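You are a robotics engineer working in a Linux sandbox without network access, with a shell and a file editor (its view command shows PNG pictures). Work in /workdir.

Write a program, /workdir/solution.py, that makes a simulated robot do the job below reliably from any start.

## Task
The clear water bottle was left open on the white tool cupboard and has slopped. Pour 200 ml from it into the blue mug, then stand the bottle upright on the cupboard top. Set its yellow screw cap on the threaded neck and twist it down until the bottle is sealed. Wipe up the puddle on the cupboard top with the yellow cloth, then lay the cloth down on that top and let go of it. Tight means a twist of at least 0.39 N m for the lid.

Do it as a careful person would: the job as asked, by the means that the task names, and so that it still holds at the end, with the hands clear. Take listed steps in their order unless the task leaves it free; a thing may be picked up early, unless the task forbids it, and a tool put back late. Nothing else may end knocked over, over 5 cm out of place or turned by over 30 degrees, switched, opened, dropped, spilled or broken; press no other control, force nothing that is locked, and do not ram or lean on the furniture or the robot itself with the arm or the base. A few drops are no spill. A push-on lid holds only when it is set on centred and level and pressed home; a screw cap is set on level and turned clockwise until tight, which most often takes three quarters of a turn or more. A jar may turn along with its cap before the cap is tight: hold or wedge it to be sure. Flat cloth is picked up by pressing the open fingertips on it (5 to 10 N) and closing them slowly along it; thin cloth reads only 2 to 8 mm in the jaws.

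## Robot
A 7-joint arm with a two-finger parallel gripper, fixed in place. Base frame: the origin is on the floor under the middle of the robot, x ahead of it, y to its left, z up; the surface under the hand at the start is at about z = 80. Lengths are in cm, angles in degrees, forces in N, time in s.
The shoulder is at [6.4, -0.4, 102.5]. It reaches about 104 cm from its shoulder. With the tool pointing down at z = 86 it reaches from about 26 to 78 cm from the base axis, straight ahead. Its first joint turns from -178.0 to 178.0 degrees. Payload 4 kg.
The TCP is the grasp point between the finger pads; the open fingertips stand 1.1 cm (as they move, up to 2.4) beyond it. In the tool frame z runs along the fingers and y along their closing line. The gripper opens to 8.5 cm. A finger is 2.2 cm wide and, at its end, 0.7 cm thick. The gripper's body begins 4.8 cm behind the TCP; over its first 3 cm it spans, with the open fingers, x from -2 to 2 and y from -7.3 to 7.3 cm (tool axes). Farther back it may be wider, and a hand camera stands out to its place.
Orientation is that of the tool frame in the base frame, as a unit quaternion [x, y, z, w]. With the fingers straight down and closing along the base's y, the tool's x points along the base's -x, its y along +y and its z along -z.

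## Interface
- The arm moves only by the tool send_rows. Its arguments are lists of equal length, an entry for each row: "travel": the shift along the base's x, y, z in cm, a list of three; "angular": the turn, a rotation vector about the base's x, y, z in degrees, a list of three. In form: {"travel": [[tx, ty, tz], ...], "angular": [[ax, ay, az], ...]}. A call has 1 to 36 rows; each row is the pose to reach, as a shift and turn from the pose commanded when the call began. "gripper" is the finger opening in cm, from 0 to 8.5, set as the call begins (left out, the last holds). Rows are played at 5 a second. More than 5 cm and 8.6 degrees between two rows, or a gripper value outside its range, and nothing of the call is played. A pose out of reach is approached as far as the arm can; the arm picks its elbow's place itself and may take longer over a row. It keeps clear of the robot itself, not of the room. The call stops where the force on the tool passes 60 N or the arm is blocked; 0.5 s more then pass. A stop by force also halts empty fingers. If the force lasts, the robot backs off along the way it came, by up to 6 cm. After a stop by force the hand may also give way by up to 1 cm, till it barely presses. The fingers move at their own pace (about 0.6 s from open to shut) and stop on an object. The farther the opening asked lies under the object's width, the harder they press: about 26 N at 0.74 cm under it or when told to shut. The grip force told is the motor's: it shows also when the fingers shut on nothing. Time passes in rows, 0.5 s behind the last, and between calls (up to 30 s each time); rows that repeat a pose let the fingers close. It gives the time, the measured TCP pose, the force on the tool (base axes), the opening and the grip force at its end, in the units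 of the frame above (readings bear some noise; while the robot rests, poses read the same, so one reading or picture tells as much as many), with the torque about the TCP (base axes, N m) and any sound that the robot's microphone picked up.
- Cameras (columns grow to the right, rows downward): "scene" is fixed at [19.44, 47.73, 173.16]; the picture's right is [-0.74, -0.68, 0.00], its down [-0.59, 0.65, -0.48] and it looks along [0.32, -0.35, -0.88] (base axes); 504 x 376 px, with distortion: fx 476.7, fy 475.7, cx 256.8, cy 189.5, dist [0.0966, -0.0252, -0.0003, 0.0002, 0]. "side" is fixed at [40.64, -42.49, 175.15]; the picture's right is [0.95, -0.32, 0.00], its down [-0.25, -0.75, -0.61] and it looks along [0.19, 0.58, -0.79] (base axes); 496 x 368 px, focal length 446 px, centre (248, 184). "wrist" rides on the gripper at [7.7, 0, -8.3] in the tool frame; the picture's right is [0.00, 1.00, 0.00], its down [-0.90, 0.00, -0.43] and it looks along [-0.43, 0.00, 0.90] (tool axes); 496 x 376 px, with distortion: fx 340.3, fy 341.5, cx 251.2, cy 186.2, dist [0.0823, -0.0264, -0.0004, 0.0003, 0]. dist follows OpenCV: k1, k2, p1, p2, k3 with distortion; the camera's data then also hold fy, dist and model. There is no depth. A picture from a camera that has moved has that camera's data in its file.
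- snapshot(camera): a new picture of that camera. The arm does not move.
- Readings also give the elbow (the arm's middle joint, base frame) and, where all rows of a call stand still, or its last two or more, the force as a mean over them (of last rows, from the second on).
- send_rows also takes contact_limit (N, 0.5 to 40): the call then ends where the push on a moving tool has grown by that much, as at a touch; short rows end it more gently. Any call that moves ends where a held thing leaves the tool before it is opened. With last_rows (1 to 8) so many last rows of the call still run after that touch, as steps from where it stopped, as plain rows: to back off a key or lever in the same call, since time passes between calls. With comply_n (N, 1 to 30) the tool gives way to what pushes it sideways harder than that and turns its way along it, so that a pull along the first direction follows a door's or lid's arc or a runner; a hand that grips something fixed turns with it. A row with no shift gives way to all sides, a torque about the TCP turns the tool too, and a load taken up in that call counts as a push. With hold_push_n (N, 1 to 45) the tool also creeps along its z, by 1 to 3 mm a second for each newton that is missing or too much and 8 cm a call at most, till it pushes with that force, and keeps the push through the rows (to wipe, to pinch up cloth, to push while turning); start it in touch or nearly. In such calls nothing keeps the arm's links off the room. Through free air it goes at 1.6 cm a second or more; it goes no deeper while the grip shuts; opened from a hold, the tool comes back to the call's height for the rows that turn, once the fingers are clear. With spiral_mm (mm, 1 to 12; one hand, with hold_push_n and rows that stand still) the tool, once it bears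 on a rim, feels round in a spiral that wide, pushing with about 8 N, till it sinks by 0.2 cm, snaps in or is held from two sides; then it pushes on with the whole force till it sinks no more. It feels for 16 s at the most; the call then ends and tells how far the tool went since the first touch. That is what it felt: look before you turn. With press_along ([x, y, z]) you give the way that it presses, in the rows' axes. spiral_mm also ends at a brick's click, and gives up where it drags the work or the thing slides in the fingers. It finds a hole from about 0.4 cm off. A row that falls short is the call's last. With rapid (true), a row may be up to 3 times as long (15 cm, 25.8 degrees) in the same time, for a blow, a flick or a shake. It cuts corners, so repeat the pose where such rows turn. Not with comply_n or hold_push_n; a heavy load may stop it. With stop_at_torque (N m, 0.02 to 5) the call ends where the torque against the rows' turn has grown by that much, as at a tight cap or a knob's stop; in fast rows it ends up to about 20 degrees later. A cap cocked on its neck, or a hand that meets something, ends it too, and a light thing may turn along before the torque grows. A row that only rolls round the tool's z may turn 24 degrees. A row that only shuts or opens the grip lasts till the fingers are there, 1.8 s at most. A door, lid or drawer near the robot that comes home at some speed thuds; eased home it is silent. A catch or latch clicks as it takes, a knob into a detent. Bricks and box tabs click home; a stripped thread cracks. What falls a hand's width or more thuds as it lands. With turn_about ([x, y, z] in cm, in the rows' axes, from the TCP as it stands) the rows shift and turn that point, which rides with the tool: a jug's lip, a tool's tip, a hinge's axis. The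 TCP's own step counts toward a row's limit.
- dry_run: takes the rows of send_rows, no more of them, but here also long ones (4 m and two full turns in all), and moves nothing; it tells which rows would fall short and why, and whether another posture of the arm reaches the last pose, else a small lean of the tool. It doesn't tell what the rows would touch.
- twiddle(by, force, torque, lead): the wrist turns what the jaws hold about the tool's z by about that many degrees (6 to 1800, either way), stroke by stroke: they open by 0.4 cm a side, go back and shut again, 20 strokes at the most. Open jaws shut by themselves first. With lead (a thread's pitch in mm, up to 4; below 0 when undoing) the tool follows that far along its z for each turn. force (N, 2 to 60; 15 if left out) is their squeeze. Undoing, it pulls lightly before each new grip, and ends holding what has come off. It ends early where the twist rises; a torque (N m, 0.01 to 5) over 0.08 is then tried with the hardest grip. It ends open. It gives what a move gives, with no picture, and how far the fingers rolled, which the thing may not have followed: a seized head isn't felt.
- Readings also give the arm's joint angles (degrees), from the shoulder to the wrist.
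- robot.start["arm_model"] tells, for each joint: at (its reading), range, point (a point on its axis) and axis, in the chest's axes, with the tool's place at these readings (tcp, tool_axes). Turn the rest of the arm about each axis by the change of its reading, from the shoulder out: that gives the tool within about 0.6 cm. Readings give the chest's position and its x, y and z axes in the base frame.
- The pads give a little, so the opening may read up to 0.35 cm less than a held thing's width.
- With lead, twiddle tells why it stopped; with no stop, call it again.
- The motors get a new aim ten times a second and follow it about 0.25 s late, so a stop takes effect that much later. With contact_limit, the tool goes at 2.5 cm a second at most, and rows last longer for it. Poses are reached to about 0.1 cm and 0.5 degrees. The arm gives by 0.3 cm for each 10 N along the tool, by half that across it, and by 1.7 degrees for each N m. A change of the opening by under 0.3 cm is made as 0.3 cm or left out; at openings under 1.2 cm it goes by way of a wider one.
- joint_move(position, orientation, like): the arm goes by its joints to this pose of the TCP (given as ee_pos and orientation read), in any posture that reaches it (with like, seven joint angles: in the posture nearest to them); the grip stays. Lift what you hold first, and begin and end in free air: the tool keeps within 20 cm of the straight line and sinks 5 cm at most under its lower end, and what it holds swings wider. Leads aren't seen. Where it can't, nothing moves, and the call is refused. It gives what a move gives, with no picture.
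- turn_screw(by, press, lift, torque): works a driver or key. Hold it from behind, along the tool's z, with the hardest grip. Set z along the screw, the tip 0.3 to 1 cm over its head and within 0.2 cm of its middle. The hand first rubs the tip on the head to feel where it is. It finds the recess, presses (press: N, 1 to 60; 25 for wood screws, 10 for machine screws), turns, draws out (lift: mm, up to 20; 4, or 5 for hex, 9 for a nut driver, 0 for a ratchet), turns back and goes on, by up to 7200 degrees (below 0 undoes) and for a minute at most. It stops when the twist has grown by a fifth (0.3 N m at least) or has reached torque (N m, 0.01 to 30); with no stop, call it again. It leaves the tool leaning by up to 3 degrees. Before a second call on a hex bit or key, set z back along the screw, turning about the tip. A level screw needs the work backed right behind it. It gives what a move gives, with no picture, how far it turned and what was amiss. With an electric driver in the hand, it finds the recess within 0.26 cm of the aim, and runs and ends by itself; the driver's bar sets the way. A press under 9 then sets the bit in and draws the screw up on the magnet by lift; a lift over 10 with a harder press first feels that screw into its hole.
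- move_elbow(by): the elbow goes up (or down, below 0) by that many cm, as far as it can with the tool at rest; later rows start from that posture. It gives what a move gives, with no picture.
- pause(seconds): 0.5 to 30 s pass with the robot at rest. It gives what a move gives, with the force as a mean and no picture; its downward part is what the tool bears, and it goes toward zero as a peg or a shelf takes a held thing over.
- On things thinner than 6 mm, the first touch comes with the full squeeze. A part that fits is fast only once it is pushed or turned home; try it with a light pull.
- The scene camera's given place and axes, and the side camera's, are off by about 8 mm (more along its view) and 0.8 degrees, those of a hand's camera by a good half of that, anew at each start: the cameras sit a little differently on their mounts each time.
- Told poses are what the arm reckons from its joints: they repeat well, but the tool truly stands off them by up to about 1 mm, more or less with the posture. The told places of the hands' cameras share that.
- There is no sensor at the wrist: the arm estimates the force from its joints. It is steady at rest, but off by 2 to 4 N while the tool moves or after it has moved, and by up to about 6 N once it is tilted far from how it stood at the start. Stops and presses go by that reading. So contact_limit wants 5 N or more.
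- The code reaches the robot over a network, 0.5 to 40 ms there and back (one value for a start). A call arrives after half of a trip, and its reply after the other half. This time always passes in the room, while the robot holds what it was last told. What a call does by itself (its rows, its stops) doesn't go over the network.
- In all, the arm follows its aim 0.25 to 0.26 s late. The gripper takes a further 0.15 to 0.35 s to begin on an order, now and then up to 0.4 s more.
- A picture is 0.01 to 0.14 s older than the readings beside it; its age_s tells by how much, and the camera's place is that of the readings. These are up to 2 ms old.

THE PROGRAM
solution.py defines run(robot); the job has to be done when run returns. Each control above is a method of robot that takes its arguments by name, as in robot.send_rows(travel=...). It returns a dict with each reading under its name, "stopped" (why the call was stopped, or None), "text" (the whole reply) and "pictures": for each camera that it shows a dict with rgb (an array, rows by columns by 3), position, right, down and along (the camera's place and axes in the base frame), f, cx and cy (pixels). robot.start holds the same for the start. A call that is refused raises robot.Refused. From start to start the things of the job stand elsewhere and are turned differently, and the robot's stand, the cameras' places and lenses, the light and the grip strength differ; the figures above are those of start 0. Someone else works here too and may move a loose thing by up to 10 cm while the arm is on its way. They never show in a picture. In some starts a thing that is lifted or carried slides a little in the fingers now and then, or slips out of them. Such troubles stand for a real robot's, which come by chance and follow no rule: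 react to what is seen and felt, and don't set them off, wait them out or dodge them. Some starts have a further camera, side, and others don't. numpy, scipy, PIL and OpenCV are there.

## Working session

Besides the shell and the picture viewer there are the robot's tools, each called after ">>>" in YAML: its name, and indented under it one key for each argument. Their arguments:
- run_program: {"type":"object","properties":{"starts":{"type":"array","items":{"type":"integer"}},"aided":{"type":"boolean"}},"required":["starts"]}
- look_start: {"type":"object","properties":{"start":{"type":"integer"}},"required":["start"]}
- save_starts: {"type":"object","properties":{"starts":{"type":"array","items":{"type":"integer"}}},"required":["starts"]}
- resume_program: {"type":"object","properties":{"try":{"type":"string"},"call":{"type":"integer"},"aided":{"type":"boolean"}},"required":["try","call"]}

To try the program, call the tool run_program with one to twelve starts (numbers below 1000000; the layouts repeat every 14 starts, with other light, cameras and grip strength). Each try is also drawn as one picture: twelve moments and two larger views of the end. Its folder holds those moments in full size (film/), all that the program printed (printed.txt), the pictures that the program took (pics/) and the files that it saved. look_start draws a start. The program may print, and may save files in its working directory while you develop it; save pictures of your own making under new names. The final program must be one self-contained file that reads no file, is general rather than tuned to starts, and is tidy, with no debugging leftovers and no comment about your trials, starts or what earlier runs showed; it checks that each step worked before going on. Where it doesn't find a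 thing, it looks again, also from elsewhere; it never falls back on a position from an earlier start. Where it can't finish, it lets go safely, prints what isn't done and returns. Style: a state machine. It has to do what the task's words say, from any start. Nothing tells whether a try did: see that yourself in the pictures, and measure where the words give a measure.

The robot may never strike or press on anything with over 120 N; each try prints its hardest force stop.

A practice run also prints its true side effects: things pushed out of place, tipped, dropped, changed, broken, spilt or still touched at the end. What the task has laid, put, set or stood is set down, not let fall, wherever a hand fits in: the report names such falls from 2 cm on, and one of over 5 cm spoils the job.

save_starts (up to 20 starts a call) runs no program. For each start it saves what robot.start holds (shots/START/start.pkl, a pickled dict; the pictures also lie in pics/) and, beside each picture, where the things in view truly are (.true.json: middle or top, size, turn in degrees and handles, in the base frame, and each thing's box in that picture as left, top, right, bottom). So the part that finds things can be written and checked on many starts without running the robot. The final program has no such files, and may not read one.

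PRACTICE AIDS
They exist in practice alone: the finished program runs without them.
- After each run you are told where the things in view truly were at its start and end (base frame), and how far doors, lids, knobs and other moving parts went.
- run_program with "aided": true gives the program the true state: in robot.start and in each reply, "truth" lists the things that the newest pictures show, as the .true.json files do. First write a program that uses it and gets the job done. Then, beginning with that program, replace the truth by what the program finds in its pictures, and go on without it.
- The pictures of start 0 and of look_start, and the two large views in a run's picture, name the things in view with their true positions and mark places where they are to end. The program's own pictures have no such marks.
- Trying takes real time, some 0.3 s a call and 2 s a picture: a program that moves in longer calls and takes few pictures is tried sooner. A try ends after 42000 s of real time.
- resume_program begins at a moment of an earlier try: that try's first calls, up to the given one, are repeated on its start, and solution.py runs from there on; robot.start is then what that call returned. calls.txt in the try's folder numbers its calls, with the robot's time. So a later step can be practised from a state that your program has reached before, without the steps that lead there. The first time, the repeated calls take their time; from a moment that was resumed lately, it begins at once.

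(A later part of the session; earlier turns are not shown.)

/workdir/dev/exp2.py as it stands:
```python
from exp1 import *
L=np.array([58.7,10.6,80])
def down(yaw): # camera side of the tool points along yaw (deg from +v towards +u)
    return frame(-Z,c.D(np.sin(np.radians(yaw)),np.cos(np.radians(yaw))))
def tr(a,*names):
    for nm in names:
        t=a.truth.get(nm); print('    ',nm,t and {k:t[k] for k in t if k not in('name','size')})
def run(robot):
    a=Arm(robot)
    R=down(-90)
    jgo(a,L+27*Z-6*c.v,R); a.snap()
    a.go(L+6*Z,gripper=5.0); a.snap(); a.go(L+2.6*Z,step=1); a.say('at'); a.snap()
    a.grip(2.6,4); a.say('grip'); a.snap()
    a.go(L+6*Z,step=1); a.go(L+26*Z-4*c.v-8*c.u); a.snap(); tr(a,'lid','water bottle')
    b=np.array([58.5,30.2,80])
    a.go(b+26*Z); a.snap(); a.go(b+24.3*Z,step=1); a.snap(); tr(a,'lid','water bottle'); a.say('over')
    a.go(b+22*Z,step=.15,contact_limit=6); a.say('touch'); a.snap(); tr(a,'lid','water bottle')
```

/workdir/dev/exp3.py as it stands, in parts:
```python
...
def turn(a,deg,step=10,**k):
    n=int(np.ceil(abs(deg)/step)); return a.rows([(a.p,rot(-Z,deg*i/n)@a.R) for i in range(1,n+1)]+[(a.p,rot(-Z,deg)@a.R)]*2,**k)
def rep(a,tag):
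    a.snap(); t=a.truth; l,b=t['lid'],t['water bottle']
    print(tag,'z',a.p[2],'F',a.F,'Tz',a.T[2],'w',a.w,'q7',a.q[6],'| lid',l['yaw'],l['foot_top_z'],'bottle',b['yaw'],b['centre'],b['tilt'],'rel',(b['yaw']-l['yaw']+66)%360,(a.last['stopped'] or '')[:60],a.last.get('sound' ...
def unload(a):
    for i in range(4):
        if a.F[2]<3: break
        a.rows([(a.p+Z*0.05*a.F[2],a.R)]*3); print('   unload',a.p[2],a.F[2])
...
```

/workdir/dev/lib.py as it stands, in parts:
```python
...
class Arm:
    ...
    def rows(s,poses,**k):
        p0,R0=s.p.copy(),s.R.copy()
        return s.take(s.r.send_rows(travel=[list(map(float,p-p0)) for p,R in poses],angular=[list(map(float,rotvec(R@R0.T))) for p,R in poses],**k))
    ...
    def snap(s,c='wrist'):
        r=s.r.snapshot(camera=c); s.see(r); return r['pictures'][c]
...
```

```bash
cd /workdir; ls; ls runs; cat solution.py; cat dev/lib.py; cat dev/exp4.py; cat dev/exp3.py
```

```text
dev
pics
runs
shots
solution.py
start0
view
002_start0
003_start0
004_start0
005_start0
006_start0
007_start0
008_start0
009_start0
010_start0
import sys
sys.path.insert(0,'/workdir/dev')
from exp4 import run
import time, numpy as np, cv2, pickle, json, os
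from scipy.spatial.transform import Rotation as Rot
np.set_printoptions(precision=2, suppress=True, linewidth=200)
def unit(v): v=np.asarray(v,float); return v/np.linalg.norm(v)
def rot(axis,deg): return Rot.from_rotvec(unit(axis)*np.radians(deg)).as_matrix()
def rotvec(R): return np.degrees(Rot.from_matrix(R).as_rotvec())
def frame(z,x):
    z=unit(z); x=unit(np.asarray(x,float)-z*np.dot(x,z)); return np.column_stack([x,np.cross(z,x),z])
Z=np.array([0,0,1.])
class Arm:
    def __init__(s,robot):
        s.n=0; s.t0=time.time(); s.r=robot; s.take(robot.start); s.truth={}
        s.see(robot.start)
    def see(s,r):
        for t in r.get('truth',[]): s.truth[t['name']]=t
    def take(s,r):
        s.last=r; s.n+=1
        if s.n>300 or time.time()-s.t0>1200: raise RuntimeError('experiment budget used up')
        if 'ee_pos' in r:
            s.p=np.array(r['ee_pos'],float); s.R=Rot.from_quat(r['orientation']).as_matrix()
            s.q=np.array(r['joint angles']); s.F=np.array(r.get('mean force',r['force'])); s.T=np.array(r['wrist_torque']); s.w=r['grip_width']; s.t=r['time']
        if hasattr(s,'truth'): s.see(r)
        return r
    def rows(s,poses,**k):
        p0,R0=s.p.copy(),s.R.copy()
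        return s.take(s.r.send_rows(travel=[list(map(float,p-p0)) for p,R in poses],angular=[list(map(float,rotvec(R@R0.T))) for p,R in poses],**k))
    def go(s,p=None,R=None,step=3.0,astep=7,hold=0,**k):
        p=s.p.copy() if p is None else np.array(p,float); R=s.R.copy() if R is None else R
        for attempt in range(3):
            rv=rotvec(R@s.R.T); n=int(max(1,np.ceil(np.linalg.norm(p-s.p)/step),np.ceil(np.linalg.norm(rv)/astep)))
            ps=[(s.p+(p-s.p)*i/n,Rot.from_rotvec(np.radians(rv)*i/n).as_matrix()@s.R) for i in range(1,n+1)]+[(p,R)]*hold
            r=s.rows(ps[:36],**k)
            if r['stopped']: print('STOPPED',r['stopped'])
            if len(ps)<=36 or r['stopped']: break
        if not r['stopped'] and 'hold_push_n' not in k and np.linalg.norm(s.p-p)>2: s.say('SHORT'); raise RuntimeError('fell short')
        return r
    def grip(s,w,n=3): return s.rows([(s.p,s.R)]*n,gripper=w)
    def pause(s,t): return s.take(s.r.pause(seconds=t))
    def snap(s,c='wrist'):
        r=s.r.snapshot(camera=c); s.see(r); return r['pictures'][c]
    def say(s,tag=''):
        print(tag,'t',s.t,'p',s.p,'F',s.F,'T',s.T,'w',s.w,s.last.get('grasp_force'),'q',s.q,s.last.get('stopped'),s.last.get('sound',''))
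class Cup:
    def __init__(s,t):
        s.o=np.array(t['top'],float); s.R=rot(Z,t['yaw']); s.u=s.R[:,0]; s.v=s.R[:,1]
    def P(s,u,v,h=0): return s.o+s.R@np.array([u,v,h],float)
    def D(s,u,v,h=0): return s.R@np.array([u,v,h],float)
    def L(s,p): return s.R.T@(np.array(p,float)-s.o)
CAM=np.array([7.7,0,-8.3]); CAMA=unit([-0.43,0,0.9])
def campose(eye,target,up):
    "tool pose that puts the wrist camera at eye looking at target; picture's up near `up`"
    a=unit(np.array(target,float)-eye); C=frame(a,up); Ct=frame(CAMA,[0.9,0,0.43]); R=C@Ct.T
    return np.array(eye,float)-R@CAM,R

class Kin:
    def __init__(s,start):
        m=start['arm_model']; C=np.array(start['chest position']); A=np.array(start['chest axes']).T
        s.q0=np.array(m['at']); s.lim=np.array(m['range'])
        s.pt=np.array(m['point'])@A.T+C; s.ax=np.array(m['axis'])@A.T; s.ax/=np.linalg.norm(s.ax,axis=1)[:,None]
        s.tcp=A@np.array(m['tcp'])+C; s.T=A@np.array(m['tool_axes']).T
    def fk(s,q):
        R=np.eye(3); t=np.zeros(3); pts=[]; axs=[]
        for i in range(7):
            p=R@s.pt[i]+t; a=R@s.ax[i]; pts.append(p); axs.append(a)
            Q=Rot.from_rotvec(a*np.radians(q[i]-s.q0[i])).as_matrix()
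            R=Q@R; t=Q@(t-p)+p
        return R@s.tcp+t,R@s.T,np.array(pts),np.array(axs)
    def ik(s,p,R,q,pref=None,it=60):
        q=np.array(q,float)
        for k in range(it):
            p1,R1,pts,axs=s.fk(q)
            e=np.r_[p-p1,20*np.radians(rotvec(R@R1.T))]
            J=np.vstack([np.cross(axs,p1-pts).T,20*axs.T])
            Ji=J.T@np.linalg.inv(J@J.T+4*np.eye(6))
            d=Ji@e
            if pref is not None and k<it-15:
                n=np.linalg.svd(J)[2][-1]; d=d+n*n[2]*np.radians(pref-q[2])*0.5
            d=np.degrees(d); d*=min(1,15/max(1e-9,np.abs(d).max()))
            q=np.clip(q+d,s.lim[:,0]+2,s.lim[:,1]-2)
            if np.abs(d).max()<0.02: break
        p1,R1,_,_=s.fk(q)
        return q,np.linalg.norm(p-p1)+np.linalg.norm(rotvec(R@R1.T))/3
def jmove(a,p,R,like=None):
    k={} if like is None else dict(like=[float(x) for x in like])
    return a.take(a.r.joint_move(position=[float(x) for x in p],orientation=[float(x) for x in Rot.from_matrix(R).as_quat()],**k))
def side(c,phi,pitch=0):
    d=c.D(np.sin(np.radians(phi)),np.cos(np.radians(phi)))
    return frame(d*np.cos(np.radians(pitch))-Z*np.sin(np.radians(pitch)),Z*np.cos(np.radians(pitch))+d*np.sin(np.radians(pitch)))

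class Cam:
    def __init__(s,d):
        s.rgb=d.get('rgb'); s.p=np.array(d['position'],float); s.R=np.column_stack([d['right'],d['down'],d['along']]).astype(float)
        s.K=np.array([[d['f'],0,d['cx']],[0,d.get('fy',d['f']),d['cy']],[0,0,1.]]); s.D=np.array(d.get('dist',[0]*5),float)
    def proj(s,P):
        P=np.asarray(P,float); X=(P.reshape(-1,3)-s.p)@s.R; x=X[:,:2]/X[:,2:]; r2=(x**2).sum(1,keepdims=True); k1,k2,p1,p2,k3=s.D
        y=x*(1+k1*r2+k2*r2**2+k3*r2**3); xy=x[:,0]*x[:,1]
        y[:,0]+=2*p1*xy+p2*(r2[:,0]+2*x[:,0]**2); y[:,1]+=p1*(r2[:,0]+2*x[:,1]**2)+2*p2*xy
        return (y*[s.K[0,0],s.K[1,1]]+s.K[:2,2]).reshape(P.shape[:-1]+(2,))
    def rays(s,uv):
        x=cv2.undistortPoints(np.asarray(uv,float).reshape(-1,1,2),s.K,s.D).reshape(-1,2)
        d=np.c_[x,np.ones(len(x))]@s.R.T; return d/np.linalg.norm(d,axis=1)[:,None]
    def onz(s,uv,z):
        d=s.rays(uv); return s.p+d*((z-s.p[2])/d[:,2:])
def loadpic(f):
    f=f.replace('.png',''); d=json.load(open(f+'.json')); d['rgb']=cv2.imread(f+'.png')[...,::-1].copy(); return Cam(d)
def circle(c,r,n=72):
    t=np.linspace(0,2*np.pi,n,endpoint=False); return np.array(c,float)+r*np.c_[np.cos(t),np.sin(t),0*t]
def zoom(cam,box,sc,curves=(),grid=False):
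    x0,y0,x1,y1=box; im=cv2.resize(cam.rgb[y0:y1,x0:x1],None,fx=sc,fy=sc,interpolation=cv2.INTER_CUBIC).copy()
    for P,col in curves:
        for u,v in (cam.proj(P) if np.shape(P)[-1]==3 else P):
            cv2.circle(im,(int(round((u-x0+.5)*sc-.5)),int(round((v-y0+.5)*sc-.5))),1,col,-1)
    if grid:
        for x in range((x0//10+1)*10,x1,10): cv2.line(im,(int((x-x0+.5)*sc),0),(int((x-x0+.5)*sc),8),(255,0,0)); cv2.putText(im,str(x),(int((x-x0)*sc)-10,20),0,0.35,(255,0,0))
        for y in range((y0//10+1)*10,y1,10): cv2.line(im,(0,int((y-y0+.5)*sc)),(8,int((y-y0+.5)*sc)),(255,0,0)); cv2.putText(im,str(y),(10,int((y-y0+.5)*sc)+4),0,0.35,(255,0,0))
    return im
def save(name,*ims):
    h=max(i.shape[0] for i in ims); cv2.imwrite('/workdir/view/'+name+'.png',np.hstack([np.pad(i,((0,h-i.shape[0]),(0,4),(0,0))) for i in ims])[...,::-1])

PZ=[0.3,0.9,13.8,15.1,17,18.6,19.2,21.3]; PR=[2.5,2.95,2.95,2.48,1.78,1.2,1.1,1.08]
def held(th,head=0,PZ=PZ,PR=PR):
    z=np.linspace(PZ[0],PZ[-1],420); r=np.interp(z,PZ,PR); t=np.radians(th)
    lvl=PZ[-1]*np.cos(t)-PR[-1]*np.sin(t)+head
    x=np.clip((lvl-z*np.cos(t))/np.sin(t)/r,-1,1)
    return np.sum(r*r*(np.pi-np.arccos(x)+x*np.sqrt(1-x*x)))*(z[1]-z[0])
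def upvol(h):
    z=np.linspace(PZ[0],h,400); return np.sum(np.pi*np.interp(z,PZ,PR)**2)*(z[1]-z[0])

def seeds(k,p,R):
    W=p-30.95*R[:,2]-k.pt[1]; q1=np.degrees(np.arctan2(W[1],W[0])); d=np.linalg.norm(W)
    q4=np.arccos(np.clip((d*d-42.08**2-31.43**2)/(2*42.08*31.43),-1,1))
    q2=np.degrees(np.arccos(W[2]/d)-np.arctan2(31.43*np.sin(q4),42.08+31.43*np.cos(q4)))
    q=np.array([q1,q2,0,np.degrees(q4),0,0,0]); _,R0,_,ax=k.fk(q)
    A=frame(-ax[4],np.cross(ax[5],-ax[4])); e=Rot.from_matrix(A.T@R@R0.T@A).as_euler('ZYZ',degrees=True)
    s7=np.sign(np.dot(ax[6],-ax[4]))
    w=lambda x:(x+180)%360-180
    return [np.r_[q[:4],w(-e[0]),e[1],w(s7*e[2])],np.r_[q[:4],w(180-e[0]),-e[1],w(s7*e[2]+180)]]
def ikup(k,p,R):
    out=[k.ik(p,R,q,0,30) for q in seeds(k,p,R)]
    return min(out,key=lambda o:o[1]*100+abs(o[0][4])+abs(o[0][6])*0.5)
from exp3 import *
def run(robot):
    a=Arm(robot); unload(a); unload(a)
    a.grip(4.2,3); a.go(np.r_[58.6,30.15,105.3],down(-130),astep=15); a.grip(1.4,4); rep(a,'over')
    a.go(a.p-2*Z,step=.15,contact_limit=6); rep(a,'touch')
    for f in (20,35,45):
        a.rows([(a.p,a.R)]*14,hold_push_n=f); rep(a,'push %d'%f)
        for j in range(4):
            turn(a,6,2); rep(a,'   turn')
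    for i in range(3):
        a.rows([(a.p-Z*0.05*(55-a.F[2]),a.R)]*3); rep(a,'more')
    for j in range(4):
        turn(a,6,2); rep(a,'   turn')
from exp2 import *
def turn(a,deg,step=10,**k):
    n=int(np.ceil(abs(deg)/step)); return a.rows([(a.p,rot(-Z,deg*i/n)@a.R) for i in range(1,n+1)]+[(a.p,rot(-Z,deg)@a.R)]*2,**k)
def rep(a,tag):
    a.snap(); t=a.truth; l,b=t['lid'],t['water bottle']
    print(tag,'z',a.p[2],'F',a.F,'Tz',a.T[2],'w',a.w,'q7',a.q[6],'| lid',l['yaw'],l['foot_top_z'],'bottle',b['yaw'],b['centre'],b['tilt'],'rel',(b['yaw']-l['yaw']+66)%360,(a.last['stopped'] or '')[:60],a.last.get('sound',''))
def unload(a):
    for i in range(4):
        if a.F[2]<3: break
        a.rows([(a.p+Z*0.05*a.F[2],a.R)]*3); print('   unload',a.p[2],a.F[2])
def run(robot):
    a=Arm(robot)
    a.grip(0,4)
    a.rows([(a.p,a.R)]*6,hold_push_n=8)
    turn(a,60,hold_push_n=8); rep(a,'turn')
    for i in range(2):
        unload(a); z=a.p[2]
        a.grip(4.2,3); turn(a,-110,20); print('open at',a.p[2]); a.go(np.r_[a.p[:2],z]); a.grip(0,4)
        a.rows([(a.p,a.R)]*6,hold_push_n=8)
        if i==0: turn(a,110,hold_push_n=8); rep(a,'turn')
    for f in (15,25,35,45):
        a.rows([(a.p,a.R)]*14,hold_push_n=f); rep(a,'push %d'%f)
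        for j in range(3 if f<45 else 6):
            turn(a,25 if f==15 else 8,4,hold_push_n=f); rep(a,'   turn')
```

>>> resume_program:
  try: "010_start0"
  call: 69
  aided: true

```text
start 0: the program crashed; ended at 117 s after 4 calls; force stops 0; side effects: none; picture: runs/011_start0/film.png
truly, at the start (base frame, cm): water bottle middle [65.1, 31.9, 90.6], turned 70.0 degrees; mug middle [52.3, 46.0, 84.7], turned -53.0 degrees; tool cupboard top top [64.8, 11.0, 80.0], turned -45.0 degrees; microfibre cloth middle [42.5, 23.0, 80.3], its own corners [[58.9, 22.7, 80.5], [43.4, 38.9, 80.3], [27.0, 23.4, 80.4], [42.4, 7.2, 80.3]], 100% lying open
truly, at the end (base frame, cm): water bottle middle [58.6, 30.1, 90.6], turned 66.0 degrees; mug middle [52.3, 46.0, 84.7], turned -53.0 degrees; tool cupboard top top [64.8, 11.0, 80.0], turned -45.0 degrees; microfibre cloth middle [42.5, 23.0, 80.3], its own corners [[58.9, 22.7, 80.5], [43.4, 38.9, 80.3], [27.0, 23.4, 80.4], [42.4, 7.2, 80.3]], 100% lying open; lid middle [58.6, 30.1, 101.0], turned -110.0 degrees; top left parts cabinet drawer middle [72.5, 18.2, 103.4], slid to 0.0 (shut 0.0, open 12.5); middle left parts cabinet drawer middle [72.5, 18.2, 93.7], slid to 0.0 (shut 0.0, open 12.5); bottom left parts cabinet drawer middle [72.5, 18.2, 84.0], slid to 0.0 (shut 0.0, open 12.5); top second parts cabinet drawer middle [79.4, 11.3, 103.4], slid to 0.0 (shut 0.0, open 12.5); middle second parts cabinet drawer middle [79.4, 11.3, 93.7], slid to 0.0 (shut 0.0, open 12.5); bottom second parts cabinet drawer middle [79.4, 11.3, 84.0], slid to 0.0 (shut 0.0, open 12.5); top third parts cabinet drawer middle [86.2, 4.4, 103.4], slid to 0.0 (shut 0.0, open 12.5); middle third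 parts cabinet drawer middle [86.2, 4.4, 93.7], slid to 0.0 (shut 0.0, open 12.5); angle bracket middle [86.3, 4.5, 93.9], turned -135.0 degrees; bottom third parts cabinet drawer middle [86.2, 4.4, 84.0], slid to 0.0 (shut 0.0, open 12.5)
truly, parts that move: top left parts cabinet drawer slides from 0 (shut) to 125 (open) mm: 0 at the start, 0 to 0 on the way, 0 at the end; middle left parts cabinet drawer slides from 0 (shut) to 125 (open) mm: 0 at the start, 0 to 0 on the way, 0 at the end; bottom left parts cabinet drawer slides from 0 (shut) to 125 (open) mm: 0 at the start, 0 to 0 on the way, 0 at the end; top second parts cabinet drawer slides from 0 (shut) to 125 (open) mm: 0 at the start, 0 to 0 on the way, 0 at the end; middle second parts cabinet drawer slides from 0 (shut) to 125 (open) mm: 0 at the start, 0 to 0 on the way, 0 at the end; bottom second parts cabinet drawer slides from 0 (shut) to 125 (open) mm: 0 at the start, 0 to 0 on the way, 0 at the end; top third parts cabinet drawer slides from 0 (shut) to 125 (open) mm: 0 at the start, 0 to 0 on the way, 0 at the end; middle third parts cabinet drawer slides from 0 (shut) to 125 (open) mm: 0 at the start, 0 to 0 on the way, 0 at the end
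   unload 103.03 5.27
   unload 103.03 1.35
Traceback (most recent call last):
  File "/workdir/dev/exp4.py", line 4, in run
    a.grip(4.2,3); a.go(np.r_[58.6,30.15,105.3],down(-130),astep=15); a.grip(1.4,4); rep(a,'over')
                   ~~~~^^^^^^^^^^^^^^^^^^^^^^^^^^^^^^^^^^^^^^^^^^^^^
  File "/workdir/dev/lib.py", line 32, in go
    r=s.rows(ps[:36],**k)
  File "/workdir/dev/lib.py", line 26, in rows
    return s.take(s.r.send_rows(travel=[list(map(float,p-p0)) for p,R in poses],angular=[list(map(float,rotvec(R@R0.T))) for p,R in poses],**k))
                  ~~~~~~~~~~~~~^^^^^^^^^^^^^^^^^^^^^^^^^^^^^^^^^^^^^^^^^^^^^^^^^^^^^^^^^^^^^^^^^^^^^^^^^^^^^^^^^^^^^^^^^^^^^^^^^^^^^^^^^^^^^^^^
Refused: row 1 steps farther than a row can; nothing moved
```

```bash
cd /workdir; sed -i 's/astep=15/astep=8/' dev/exp4.py; cat dev/exp2.py; cat dev/exp1.py
```

```text
from exp1 import *
L=np.array([58.7,10.6,80])
def down(yaw): # camera side of the tool points along yaw (deg from +v towards +u)
    return frame(-Z,c.D(np.sin(np.radians(yaw)),np.cos(np.radians(yaw))))
def tr(a,*names):
    for nm in names:
        t=a.truth.get(nm); print('    ',nm,t and {k:t[k] for k in t if k not in('name','size')})
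def run(robot):
    a=Arm(robot)
    R=down(-90)
    jgo(a,L+27*Z-6*c.v,R); a.snap()
    a.go(L+6*Z,gripper=5.0); a.snap(); a.go(L+2.6*Z,step=1); a.say('at'); a.snap()
    a.grip(2.6,4); a.say('grip'); a.snap()
    a.go(L+6*Z,step=1); a.go(L+26*Z-4*c.v-8*c.u); a.snap(); tr(a,'lid','water bottle')
    b=np.array([58.5,30.2,80])
    a.go(b+26*Z); a.snap(); a.go(b+24.3*Z,step=1); a.snap(); tr(a,'lid','water bottle'); a.say('over')
    a.go(b+22*Z,step=.15,contact_limit=6); a.say('touch'); a.snap(); tr(a,'lid','water bottle')
from lib import *
B=np.array([65.1,31.9,90.6]); M=np.array([51.16,47.52,80]); c=Cup({'top':[64.8,11,80],'yaw':-45}); b=c.L(B); m=c.L(M)
from sheet import load
k=Kin(load(0))
R0=side(c,0,10); hg=9.5; p=B.copy(); p[2]=80+hg
e=c.D(-np.cos(np.radians(15)),np.sin(np.radians(15))); n=np.cross(Z,e)
def pose(th,off=0.0,dz=0):
    Q=rot(n,th)
    lip=M*[1,1,0]-e*np.interp(th,[0,60,75,90],[11,2.0,off,off])+Z*(dz+np.interp(th,[0,30,60,75,82,90],[103.3,101,95.5,92.8,91.8,91.0]))
    return lip-Q@(Z*(21.3-hg)+e*1.1),Q@R0
def jgo(a,p,R,seed=None):
    q,er=ikup(k,p,R); assert er<0.1,(q,er); jmove(a,p,R,q); a.say('j')
def start(a):
    jgo(a,p-8*c.v+16*Z,R0,[30,40,0,120,0,-70,0])
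    a.go(p-8*c.v+3*Z,R0); a.say('pre')
    a.go(p,step=1.5); a.say('at')
    a.grip(5.3,5); a.say('grip'); a.snap()
    a.go(p+2*Z,step=1); a.say('lift')
    a.go(*pose(0),step=1.5); a.say('0')
    a.rows([pose(t) for t in np.arange(2,71,2)]); a.say('70'); a.pause(2)
def finish(a):
    a.go(p+2*Z,R0,step=1.5); a.go(p-0.3*Z,step=.3,contact_limit=5); a.say('down'); a.grip(8.5,5)
    a.go(p-8*c.v+3*Z); a.snap(); a.go(p-8*c.v+16*Z)
    jgo(a,*campose(c.P(m[0],m[1]-7,36),c.P(m[0],m[1],5),c.v),[40,20,0,100,0,30,0]); a.snap()
    a.go(*campose(c.P(m[0]+3,m[1]-12,34),c.P(m[0]+3,m[1]-5,0),c.v)); a.snap()
def run(robot):
    a=Arm(robot); start(a)
    a.rows([pose(t,1.0) for t in (74,78,82,85,88,89)]); a.say('89')
    for i in range(6): a.pause(0.5); print('   ',a.t,a.F,a.T); a.snap('scene') if i<2 else 0
    a.rows([pose(t,1.0) for t in (85,80,75,70)]); a.say('70')
    a.rows([pose(t) for t in np.arange(66,-1,-3)]); a.say('up')
    finish(a)
```

>>> resume_program:
  try: "010_start0"
  call: 69
  aided: true

```text
start 0: the program ran to its end; ended at 165 s after 52 calls; force stops 0; side effects: none; picture: runs/012_start0/film.png
truly, at the start (base frame, cm): water bottle middle [65.1, 31.9, 90.6], turned 70.0 degrees; mug middle [52.3, 46.0, 84.7], turned -53.0 degrees; tool cupboard top top [64.8, 11.0, 80.0], turned -45.0 degrees; microfibre cloth middle [42.5, 23.0, 80.3], its own corners [[58.9, 22.7, 80.5], [43.4, 38.9, 80.3], [27.0, 23.4, 80.4], [42.4, 7.2, 80.3]], 100% lying open
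truly, at the end (base frame, cm): water bottle middle [58.9, 30.5, 90.6], turned 3.0 degrees; mug middle [52.3, 46.0, 84.7], turned -53.0 degrees; tool cupboard top top [64.8, 11.0, 80.0], turned -45.0 degrees; microfibre cloth middle [42.5, 23.0, 80.3], its own corners [[58.9, 22.7, 80.5], [43.4, 38.9, 80.3], [27.0, 23.4, 80.4], [42.4, 7.2, 80.3]], 100% lying open; lid middle [58.9, 30.5, 101.0], turned 175.0 degrees; top left parts cabinet drawer middle [72.5, 18.2, 103.4], slid to 0.0 (shut 0.0, open 12.5); middle left parts cabinet drawer middle [72.5, 18.2, 93.7], slid to 0.0 (shut 0.0, open 12.5); bottom left parts cabinet drawer middle [72.5, 18.2, 84.0], slid to 0.0 (shut 0.0, open 12.5); top second parts cabinet drawer middle [79.4, 11.3, 103.4], slid to 0.0 (shut 0.0, open 12.5); middle second parts cabinet drawer middle [79.4, 11.3, 93.7], slid to 0.0 (shut 0.0, open 12.5); bottom second parts cabinet drawer middle [79.4, 11.3, 84.0], slid to 0.0 (shut 0.0, open 12.5); top third parts cabinet drawer middle [86.2, 4.4, 103.4], slid to 0.0 (shut 0.0, open 12.5); middle third parts cabinet drawer middle [86.2, 4.4, 93.7], slid to 0.0 (shut 0.0, open 12.5); angle bracket middle [86.3, 4.5, 93.9], turned -135.0 degrees; bottom third parts cabinet drawer middle [86.2, 4.4, 84.0], slid to 0.0 (shut 0.0, open 12.5)
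truly, parts that move: top left parts cabinet drawer slides from 0 (shut) to 125 (open) mm: 0 at the start, 0 to 0 on the way, 0 at the end; middle left parts cabinet drawer slides from 0 (shut) to 125 (open) mm: 0 at the start, 0 to 0 on the way, 0 at the end; bottom left parts cabinet drawer slides from 0 (shut) to 125 (open) mm: 0 at the start, 0 to 0 on the way, 0 at the end; top second parts cabinet drawer slides from 0 (shut) to 125 (open) mm: 0 at the start, 0 to 0 on the way, 0 at the end; middle second parts cabinet drawer slides from 0 (shut) to 125 (open) mm: 0 at the start, 0 to 0 on the way, 0 at the end; bottom second parts cabinet drawer slides from 0 (shut) to 125 (open) mm: 0 at the start, 0 to 0 on the way, 0 at the end; top third parts cabinet drawer slides from 0 (shut) to 125 (open) mm: 0 at the start, 0 to 0 on the way, 0 at the end; middle third parts cabinet drawer slides from 0 (shut) to 125 (open) mm: 0 at the start, 0 to 0 on the way, 0 at the end
97 -1.58 21.62] Tz 0.23 w 1.37 q7 108.6 | lid -134.0 [100.4, 101.7] bottle 47.0 [58.6, 30.2, 90.6] 0 rel 247.0  
push 35 z 104.05 F [-1.62 -3.82 33.39] Tz 0.15 w 1.49 q7 108.4 | lid -134.0 [100.4, 101.7] bottle 46.0 [58.6, 30.2, 90.7] 0 rel 246.0  
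   turn z 104.04 F [-2.23 -1.   35.51] Tz 0.29 w 1.49 q7 103.2 | lid -139.0 [100.4, 101.7] bottle 43.0 [58.6, 30.3, 90.6] 0 rel 248.0  
   turn z 104.04 F [-2.21 -0.78 33.16] Tz 0.11 w 1.32 q7 97.3 | lid -145.0 [100.4, 101.7] bottle 39.0 [58.6, 30.4, 90.6] 0 rel 250.0  
   turn z 104.06 F [ 2.34 -0.78 35.99] Tz 0.28 w 1.15 q7 91.9 | lid -150.0 [100.4, 101.7] bottle 34.0 [58.7, 30.4, 90.6] 0 rel 250.0  
   turn z 104.06 F [-0.13  0.6  33.95] Tz 0.27 w 1.13 q7 86.5 | lid -156.0 [100.4, 101.7] bottle 28.0 [58.7, 30.4, 90.6] 0 rel 250.0  
push 45 z 104.05 F [-1.02  0.24 44.02] Tz 0.3 w 1.13 q7 86.1 | lid -156.0 [100.4, 101.7] bottle 28.0 [58.7, 30.4, 90.6] 0 rel 250.0  
   turn z 104.04 F [-0.32  0.65 45.67] Tz 0.33 w 1.08 q7 80.8 | lid -162.0 [100.4, 101.7] bottle 25.0 [58.7, 30.4, 90.6] 0 rel 253.0  
   turn z 104.04 F [ 0.29 -0.06 45.46] Tz 0.3 w 1.08 q7 75.1 | lid -167.0 [100.4, 101.7] bottle 19.0 [58.8, 30.5, 90.6] 0 rel 252.0  
   turn z 104.04 F [ 1.7   0.92 42.86] Tz 0.27 w 1.15 q7 69.5 | lid -173.0 [100.4, 101.7] bottle 13.0 [58.8, 30.4, 90.6] 0 rel 252.0  
   turn z 104.03 F [ 0.69 -1.61 44.84] Tz 0.29 w 1.15 q7 63.9 | lid -179.0 [100.4, 101.7] bottle 8.0 [58.9, 30.4, 90.6] 0 rel 253.0  
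more z 104.02 F [-1.02 -2.72 50.96] Tz 0.27 w 1.2 q7 63.8 | lid -179.0 [100.4, 101.7] bottle 8.0 [58.9, 30.4, 90.6] 0 rel 253.0  
more z 104.01 F [-1.59 -3.04 53.63] Tz 0.21 w 1.2 q7 63.6 | lid -179.0 [100.3, 101.7] bottle 8.0 [58.9, 30.4, 90.6] 0 rel 253.0  
more z 104.01 F [-1.78 -3.16 54.88] Tz 0.18 w 1.25 q7 63.6 | lid -179.0 [100.3, 101.7] bottle 8.0 [58.9, 30.4, 90.6] 0 rel 253.0  
   turn z 104.12 F [-2.   -1.51 51.78] Tz 0.05 w 0.43 q7 57.9 | lid 175.0 [100.4, 101.7] bottle 3.0 [59.0, 30.5, 90.7] 1 rel 254.0 stopped in row 5: the arm was blocked; the commanded pose is 
   turn z 104.19 F [ 1.1 -0.5 -0.2] Tz 0.04 w 1.37 q7 57.3 | lid 175.0 [100.4, 101.7] bottle 3.0 [58.8, 30.5, 90.7] 0 rel 254.0 stopped in row 1: the held thing left the tool; the commande 
   turn z 104.2 F [ 0.98 -0.2  -1.07] Tz -0.01 w 1.37 q7 51.6 | lid 175.0 [100.4, 101.7] bottle 3.0 [58.9, 30.5, 90.6] 0 rel 254.0  
   turn z 104.19 F [0.26 1.88 0.03] Tz -0.03 w 1.37 q7 46.0 | lid 175.0 [100.4, 101.7] bottle 3.0 [58.9, 30.5, 90.6] 0 rel 254.0
```

```bash
cd /workdir; cat runs/012_start0/printed.txt; cat runs/010_start0/printed.txt | tail -40
```

```text
   unload 103.02 5.29
   unload 103.02 2.07
over z 105.25 F [ 0.7   0.91 -0.43] Tz -0.08 w 1.37 q7 132.1 | lid -110.0 [100.4, 101.7] bottle 66.0 [58.6, 30.1, 90.6] 0 rel 242.0  
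STOPPED stopped in row 13: the force on the tool changed by as much as was asked; the commanded pose now lies on the row's line, as far along as the tool got
touch z 104.11 F [ 0.3 -0.1  0.2] Tz -0.02 w 1.37 q7 131.3 | lid -110.0 [100.4, 101.7] bottle 66.0 [58.6, 30.1, 90.6] 0 rel 242.0 stopped in row 13: the force on the tool changed by as much  
push 20 z 104.07 F [-0.47 -1.57 17.68] Tz -0.04 w 1.39 q7 130.9 | lid -110.0 [100.4, 101.7] bottle 66.0 [58.6, 30.1, 90.6] 0 rel 242.0  
   turn z 104.05 F [-1.95  0.96 20.68] Tz 0.12 w 1.39 q7 125.5 | lid -116.0 [100.4, 101.7] bottle 64.0 [58.5, 30.2, 90.6] 0 rel 246.0  
   turn z 104.06 F [-0.01 -0.36 21.37] Tz 0.25 w 1.39 q7 120.0 | lid -122.0 [100.4, 101.7] bottle 58.0 [58.6, 30.3, 90.6] 0 rel 246.0  
   turn z 104.06 F [ 0.68  0.51 19.52] Tz 0.19 w 1.39 q7 114.6 | lid -128.0 [100.4, 101.7] bottle 53.0 [58.6, 30.2, 90.6] 0 rel 247.0  
   turn z 104.07 F [-0.97 -1.58 21.62] Tz 0.23 w 1.37 q7 108.6 | lid -134.0 [100.4, 101.7] bottle 47.0 [58.6, 30.2, 90.6] 0 rel 247.0  
push 35 z 104.05 F [-1.62 -3.82 33.39] Tz 0.15 w 1.49 q7 108.4 | lid -134.0 [100.4, 101.7] bottle 46.0 [58.6, 30.2, 90.7] 0 rel 246.0  
   turn z 104.04 F [-2.23 -1.   35.51] Tz 0.29 w 1.49 q7 103.2 | lid -139.0 [100.4, 101.7] bottle 43.0 [58.6, 30.3, 90.6] 0 rel 248.0  
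   turn z 104.04 F [-2.21 -0.78 33.16] Tz 0.11 w 1.32 q7 97.3 | lid -145.0 [100.4, 101.7] bottle 39.0 [58.6, 30.4, 90.6] 0 rel 250.0  
   turn z 104.06 F [ 2.34 -0.78 35.99] Tz 0.28 w 1.15 q7 91.9 | lid -150.0 [100.4, 101.7] bottle 34.0 [58.7, 30.4, 90.6] 0 rel 250.0  
   turn z 104.06 F [-0.13  0.6  33.95] Tz 0.27 w 1.13 q7 86.5 | lid -156.0 [100.4, 101.7] bottle 28.0 [58.7, 30.4, 90.6] 0 rel 250.0  
push 45 z 104.05 F [-1.02  0.24 44.02] Tz 0.3 w 1.13 q7 86.1 | lid -156.0 [100.4, 101.7] bottle 28.0 [58.7, 30.4, 90.6] 0 rel 250.0  
   turn z 104.04 F [-0.32  0.65 45.67] Tz 0.33 w 1.08 q7 80.8 | lid -162.0 [100.4, 101.7] bottle 25.0 [58.7, 30.4, 90.6] 0 rel 253.0  
   turn z 104.04 F [ 0.29 -0.06 45.46] Tz 0.3 w 1.08 q7 75.1 | lid -167.0 [100.4, 101.7] bottle 19.0 [58.8, 30.5, 90.6] 0 rel 252.0  
   turn z 104.04 F [ 1.7   0.92 42.86] Tz 0.27 w 1.15 q7 69.5 | lid -173.0 [100.4, 101.7] bottle 13.0 [58.8, 30.4, 90.6] 0 rel 252.0  
   turn z 104.03 F [ 0.69 -1.61 44.84] Tz 0.29 w 1.15 q7 63.9 | lid -179.0 [100.4, 101.7] bottle 8.0 [58.9, 30.4, 90.6] 0 rel 253.0  
more z 104.02 F [-1.02 -2.72 50.96] Tz 0.27 w 1.2 q7 63.8 | lid -179.0 [100.4, 101.7] bottle 8.0 [58.9, 30.4, 90.6] 0 rel 253.0  
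more z 104.01 F [-1.59 -3.04 53.63] Tz 0.21 w 1.2 q7 63.6 | lid -179.0 [100.3, 101.7] bottle 8.0 [58.9, 30.4, 90.6] 0 rel 253.0  
more z 104.01 F [-1.78 -3.16 54.88] Tz 0.18 w 1.25 q7 63.6 | lid -179.0 [100.3, 101.7] bottle 8.0 [58.9, 30.4, 90.6] 0 rel 253.0  
   turn z 104.12 F [-2.   -1.51 51.78] Tz 0.05 w 0.43 q7 57.9 | lid 175.0 [100.4, 101.7] bottle 3.0 [59.0, 30.5, 90.7] 1 rel 254.0 stopped in row 5: the arm was blocked; the commanded pose is 
   turn z 104.19 F [ 1.1 -0.5 -0.2] Tz 0.04 w 1.37 q7 57.3 | lid 175.0 [100.4, 101.7] bottle 3.0 [58.8, 30.5, 90.7] 0 rel 254.0 stopped in row 1: the held thing left the tool; the commande 
   turn z 104.2 F [ 0.98 -0.2  -1.07] Tz -0.01 w 1.37 q7 51.6 | lid 175.0 [100.4, 101.7] bottle 3.0 [58.9, 30.5, 90.6] 0 rel 254.0  
   turn z 104.19 F [0.26 1.88 0.03] Tz -0.03 w 1.37 q7 46.0 | lid 175.0 [100.4, 101.7] bottle 3.0 [58.9, 30.5, 90.6] 0 rel 254.0  
turn z 103.23 F [0.31 0.17 7.83] Tz 0.05 w 3.12 q7 47.6 | lid 75.0 [100.6, 101.9] bottle 68.0 [58.5, 30.2, 90.7] 0 rel 59.0  
   unload 103.24 2.77
open at 103.06
turn z 103.13 F [0.85 0.86 8.49] Tz 0.1 w 3.12 q7 37.2 | lid -35.0 [100.5, 101.8] bottle 67.0 [58.6, 30.1, 90.6] 0 rel 168.0  
   unload 103.13 3.55
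   unload 103.13 2.69
open at 103.08
push 15 z 103.1 F [-0.12 -0.68 14.42] Tz -0.08 w 3.17 q7 139.3 | lid -35.0 [100.5, 101.8] bottle 67.0 [58.6, 30.1, 90.6] 0 rel 168.0  
   turn z 103.07 F [-0.05 -0.2  14.3 ] Tz -0.02 w 3.17 q7 115.9 | lid -60.0 [100.4, 101.7] bottle 67.0 [58.6, 30.1, 90.6] 0 rel 193.0  
   turn z 103.04 F [ 0.01  2.06 14.87] Tz 0.02 w 3.17 q7 92.5 | lid -85.0 [100.4, 101.7] bottle 67.0 [58.6, 30.1, 90.7] 0 rel 218.0  
   turn z 103.01 F [-0.31  0.88 15.39] Tz -0.09 w 3.17 q7 69.3 | lid -110.0 [100.4, 101.7] bottle 67.0 [58.6, 30.1, 90.6] 0 rel 243.0  
push 25 z 103.0 F [-1.32 -0.19 24.19] Tz -0.1 w 3.17 q7 69.1 | lid -110.0 [100.4, 101.7] bottle 67.0 [58.6, 30.1, 90.6] 0 rel 243.0  
   turn z 102.99 F [-0.31 -0.68 24.44] Tz 0.07 w 3.17 q7 61.9 | lid -118.0 [100.4, 101.7] bottle 64.0 [58.6, 30.2, 90.6] 0 rel 248.0  
   turn z 102.99 F [ 1.14  0.71 24.96] Tz 0.1 w 3.17 q7 54.4 | lid -126.0 [100.4, 101.7] bottle 56.0 [58.6, 30.2, 90.6] 0 rel 248.0  
   turn z 102.98 F [ 0.86 -1.62 24.29] Tz 0.18 w 3.17 q7 46.8 | lid -134.0 [100.4, 101.7] bottle 48.0 [58.6, 30.2, 90.6] 0 rel 248.0  
push 35 z 102.96 F [-0.34 -2.62 33.86] Tz 0.08 w 3.17 q7 46.3 | lid -134.0 [100.4, 101.7] bottle 47.0 [58.6, 30.2, 90.6] 0 rel 247.0  
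   turn z 102.9 F [-0.76 -0.11 35.7 ] Tz 0.23 w 3.17 q7 39.3 | lid -141.0 [100.4, 101.7] bottle 42.0 [58.6, 30.3, 90.6] 0 rel 249.0  
   turn z 102.83 F [-0.83  0.38 34.25] Tz 0.25 w 3.17 q7 31.9 | lid -148.0 [100.4, 101.7] bottle 36.0 [58.7, 30.3, 90.6] 0 rel 250.0  
   turn z 102.78 F [ 0.39  1.66 34.62] Tz 0.28 w 3.17 q7 24.6 | lid -155.0 [100.4, 101.7] bottle 29.0 [58.7, 30.3, 90.6] 0 rel 250.0  
push 45 z 100.24 F [-0.43 -0.39 38.01] Tz 0.13 w 3.07 q7 23.9 | lid -155.0 [100.4, 101.7] bottle 29.0 [58.7, 30.3, 90.6] 0 rel 250.0  
   turn z 99.92 F [-3.52 -0.97 41.98] Tz 0.09 w 3.29 q7 16.2 | lid -157.0 [100.4, 101.7] bottle 27.0 [58.7, 30.4, 90.6] 0 rel 250.0  
   turn z 99.54 F [-1.72 -0.99 42.06] Tz 0.04 w 3.48 q7 8.7 | lid -157.0 [100.4, 101.7] bottle 27.0 [58.7, 30.4, 90.6] 0 rel 250.0  
   turn z 99.16 F [-0.12 -0.12 40.8 ] Tz 0.37 w 3.67 q7 1.9 | lid -159.0 [100.4, 101.7] bottle 25.0 [58.7, 30.4, 90.6] 0 rel 250.0  
   turn z 98.81 F [-1.52  0.48 42.82] Tz 0.36 w 3.89 q7 -5.2 | lid -166.0 [100.4, 101.7] bottle 18.0 [58.8, 30.5, 90.6] 0 rel 250.0  
   turn z 98.55 F [ 0.94  1.36 42.85] Tz 0.42 w 4.08 q7 -12.8 | lid -173.0 [100.4, 101.7] bottle 11.0 [58.8, 30.5, 90.6] 0 rel 250.0  
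   turn z 98.21 F [ 0.89  1.24 42.37] Tz 0.33 w 4.27 q7 -20.2 | lid 180.0 [100.4, 101.7] bottle 3.0 [58.9, 30.5, 90.6] 0 rel 249.0  
```

View /workdir/runs/012_start0/film.png

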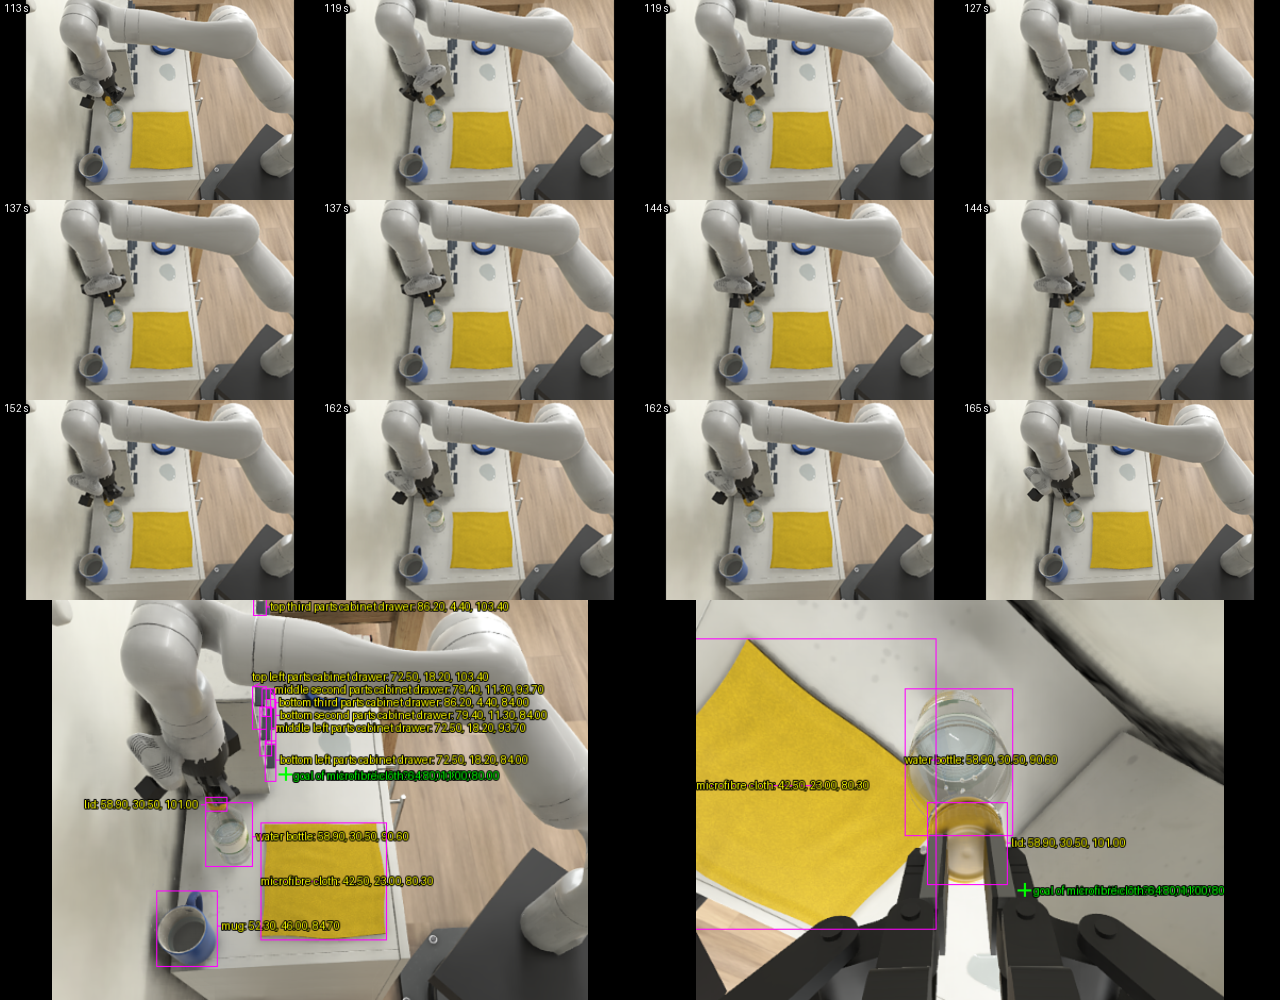

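```bash
cd /workdir; cat > dev/exp5.py <<'E'
from exp3 import *
def run(robot):
    a=Arm(robot); unload(a); unload(a); z=a.p[2]
    a.go(a.p+2*Z,step=.7); rep(a,'lifted')
    p=c.P(-21,-4,z+2-80); a.go(p,down(-100),step=1.5); rep(a,'over')
    a.go(a.p-2.5*Z,step=.15,contact_limit=6); rep(a,'touch')
    for f in (12,20,27):
        a.rows([(a.p,a.R)]*12,hold_push_n=f); rep(a,'push %d'%f)
        for j in range(5):
            turn(a,4,2); rep(a,'   turn')
    unload(a); a.go(a.p+2*Z,step=.7); rep(a,'lifted'); a.snap('scene')
    a.go(c.P(-18,9,a.p[2]-80),step=1.5); a.snap('scene'); tr(a,'microfibre cloth')
E
sed -i 's/exp4/exp5/' solution.py
```

```text
(no output)
```

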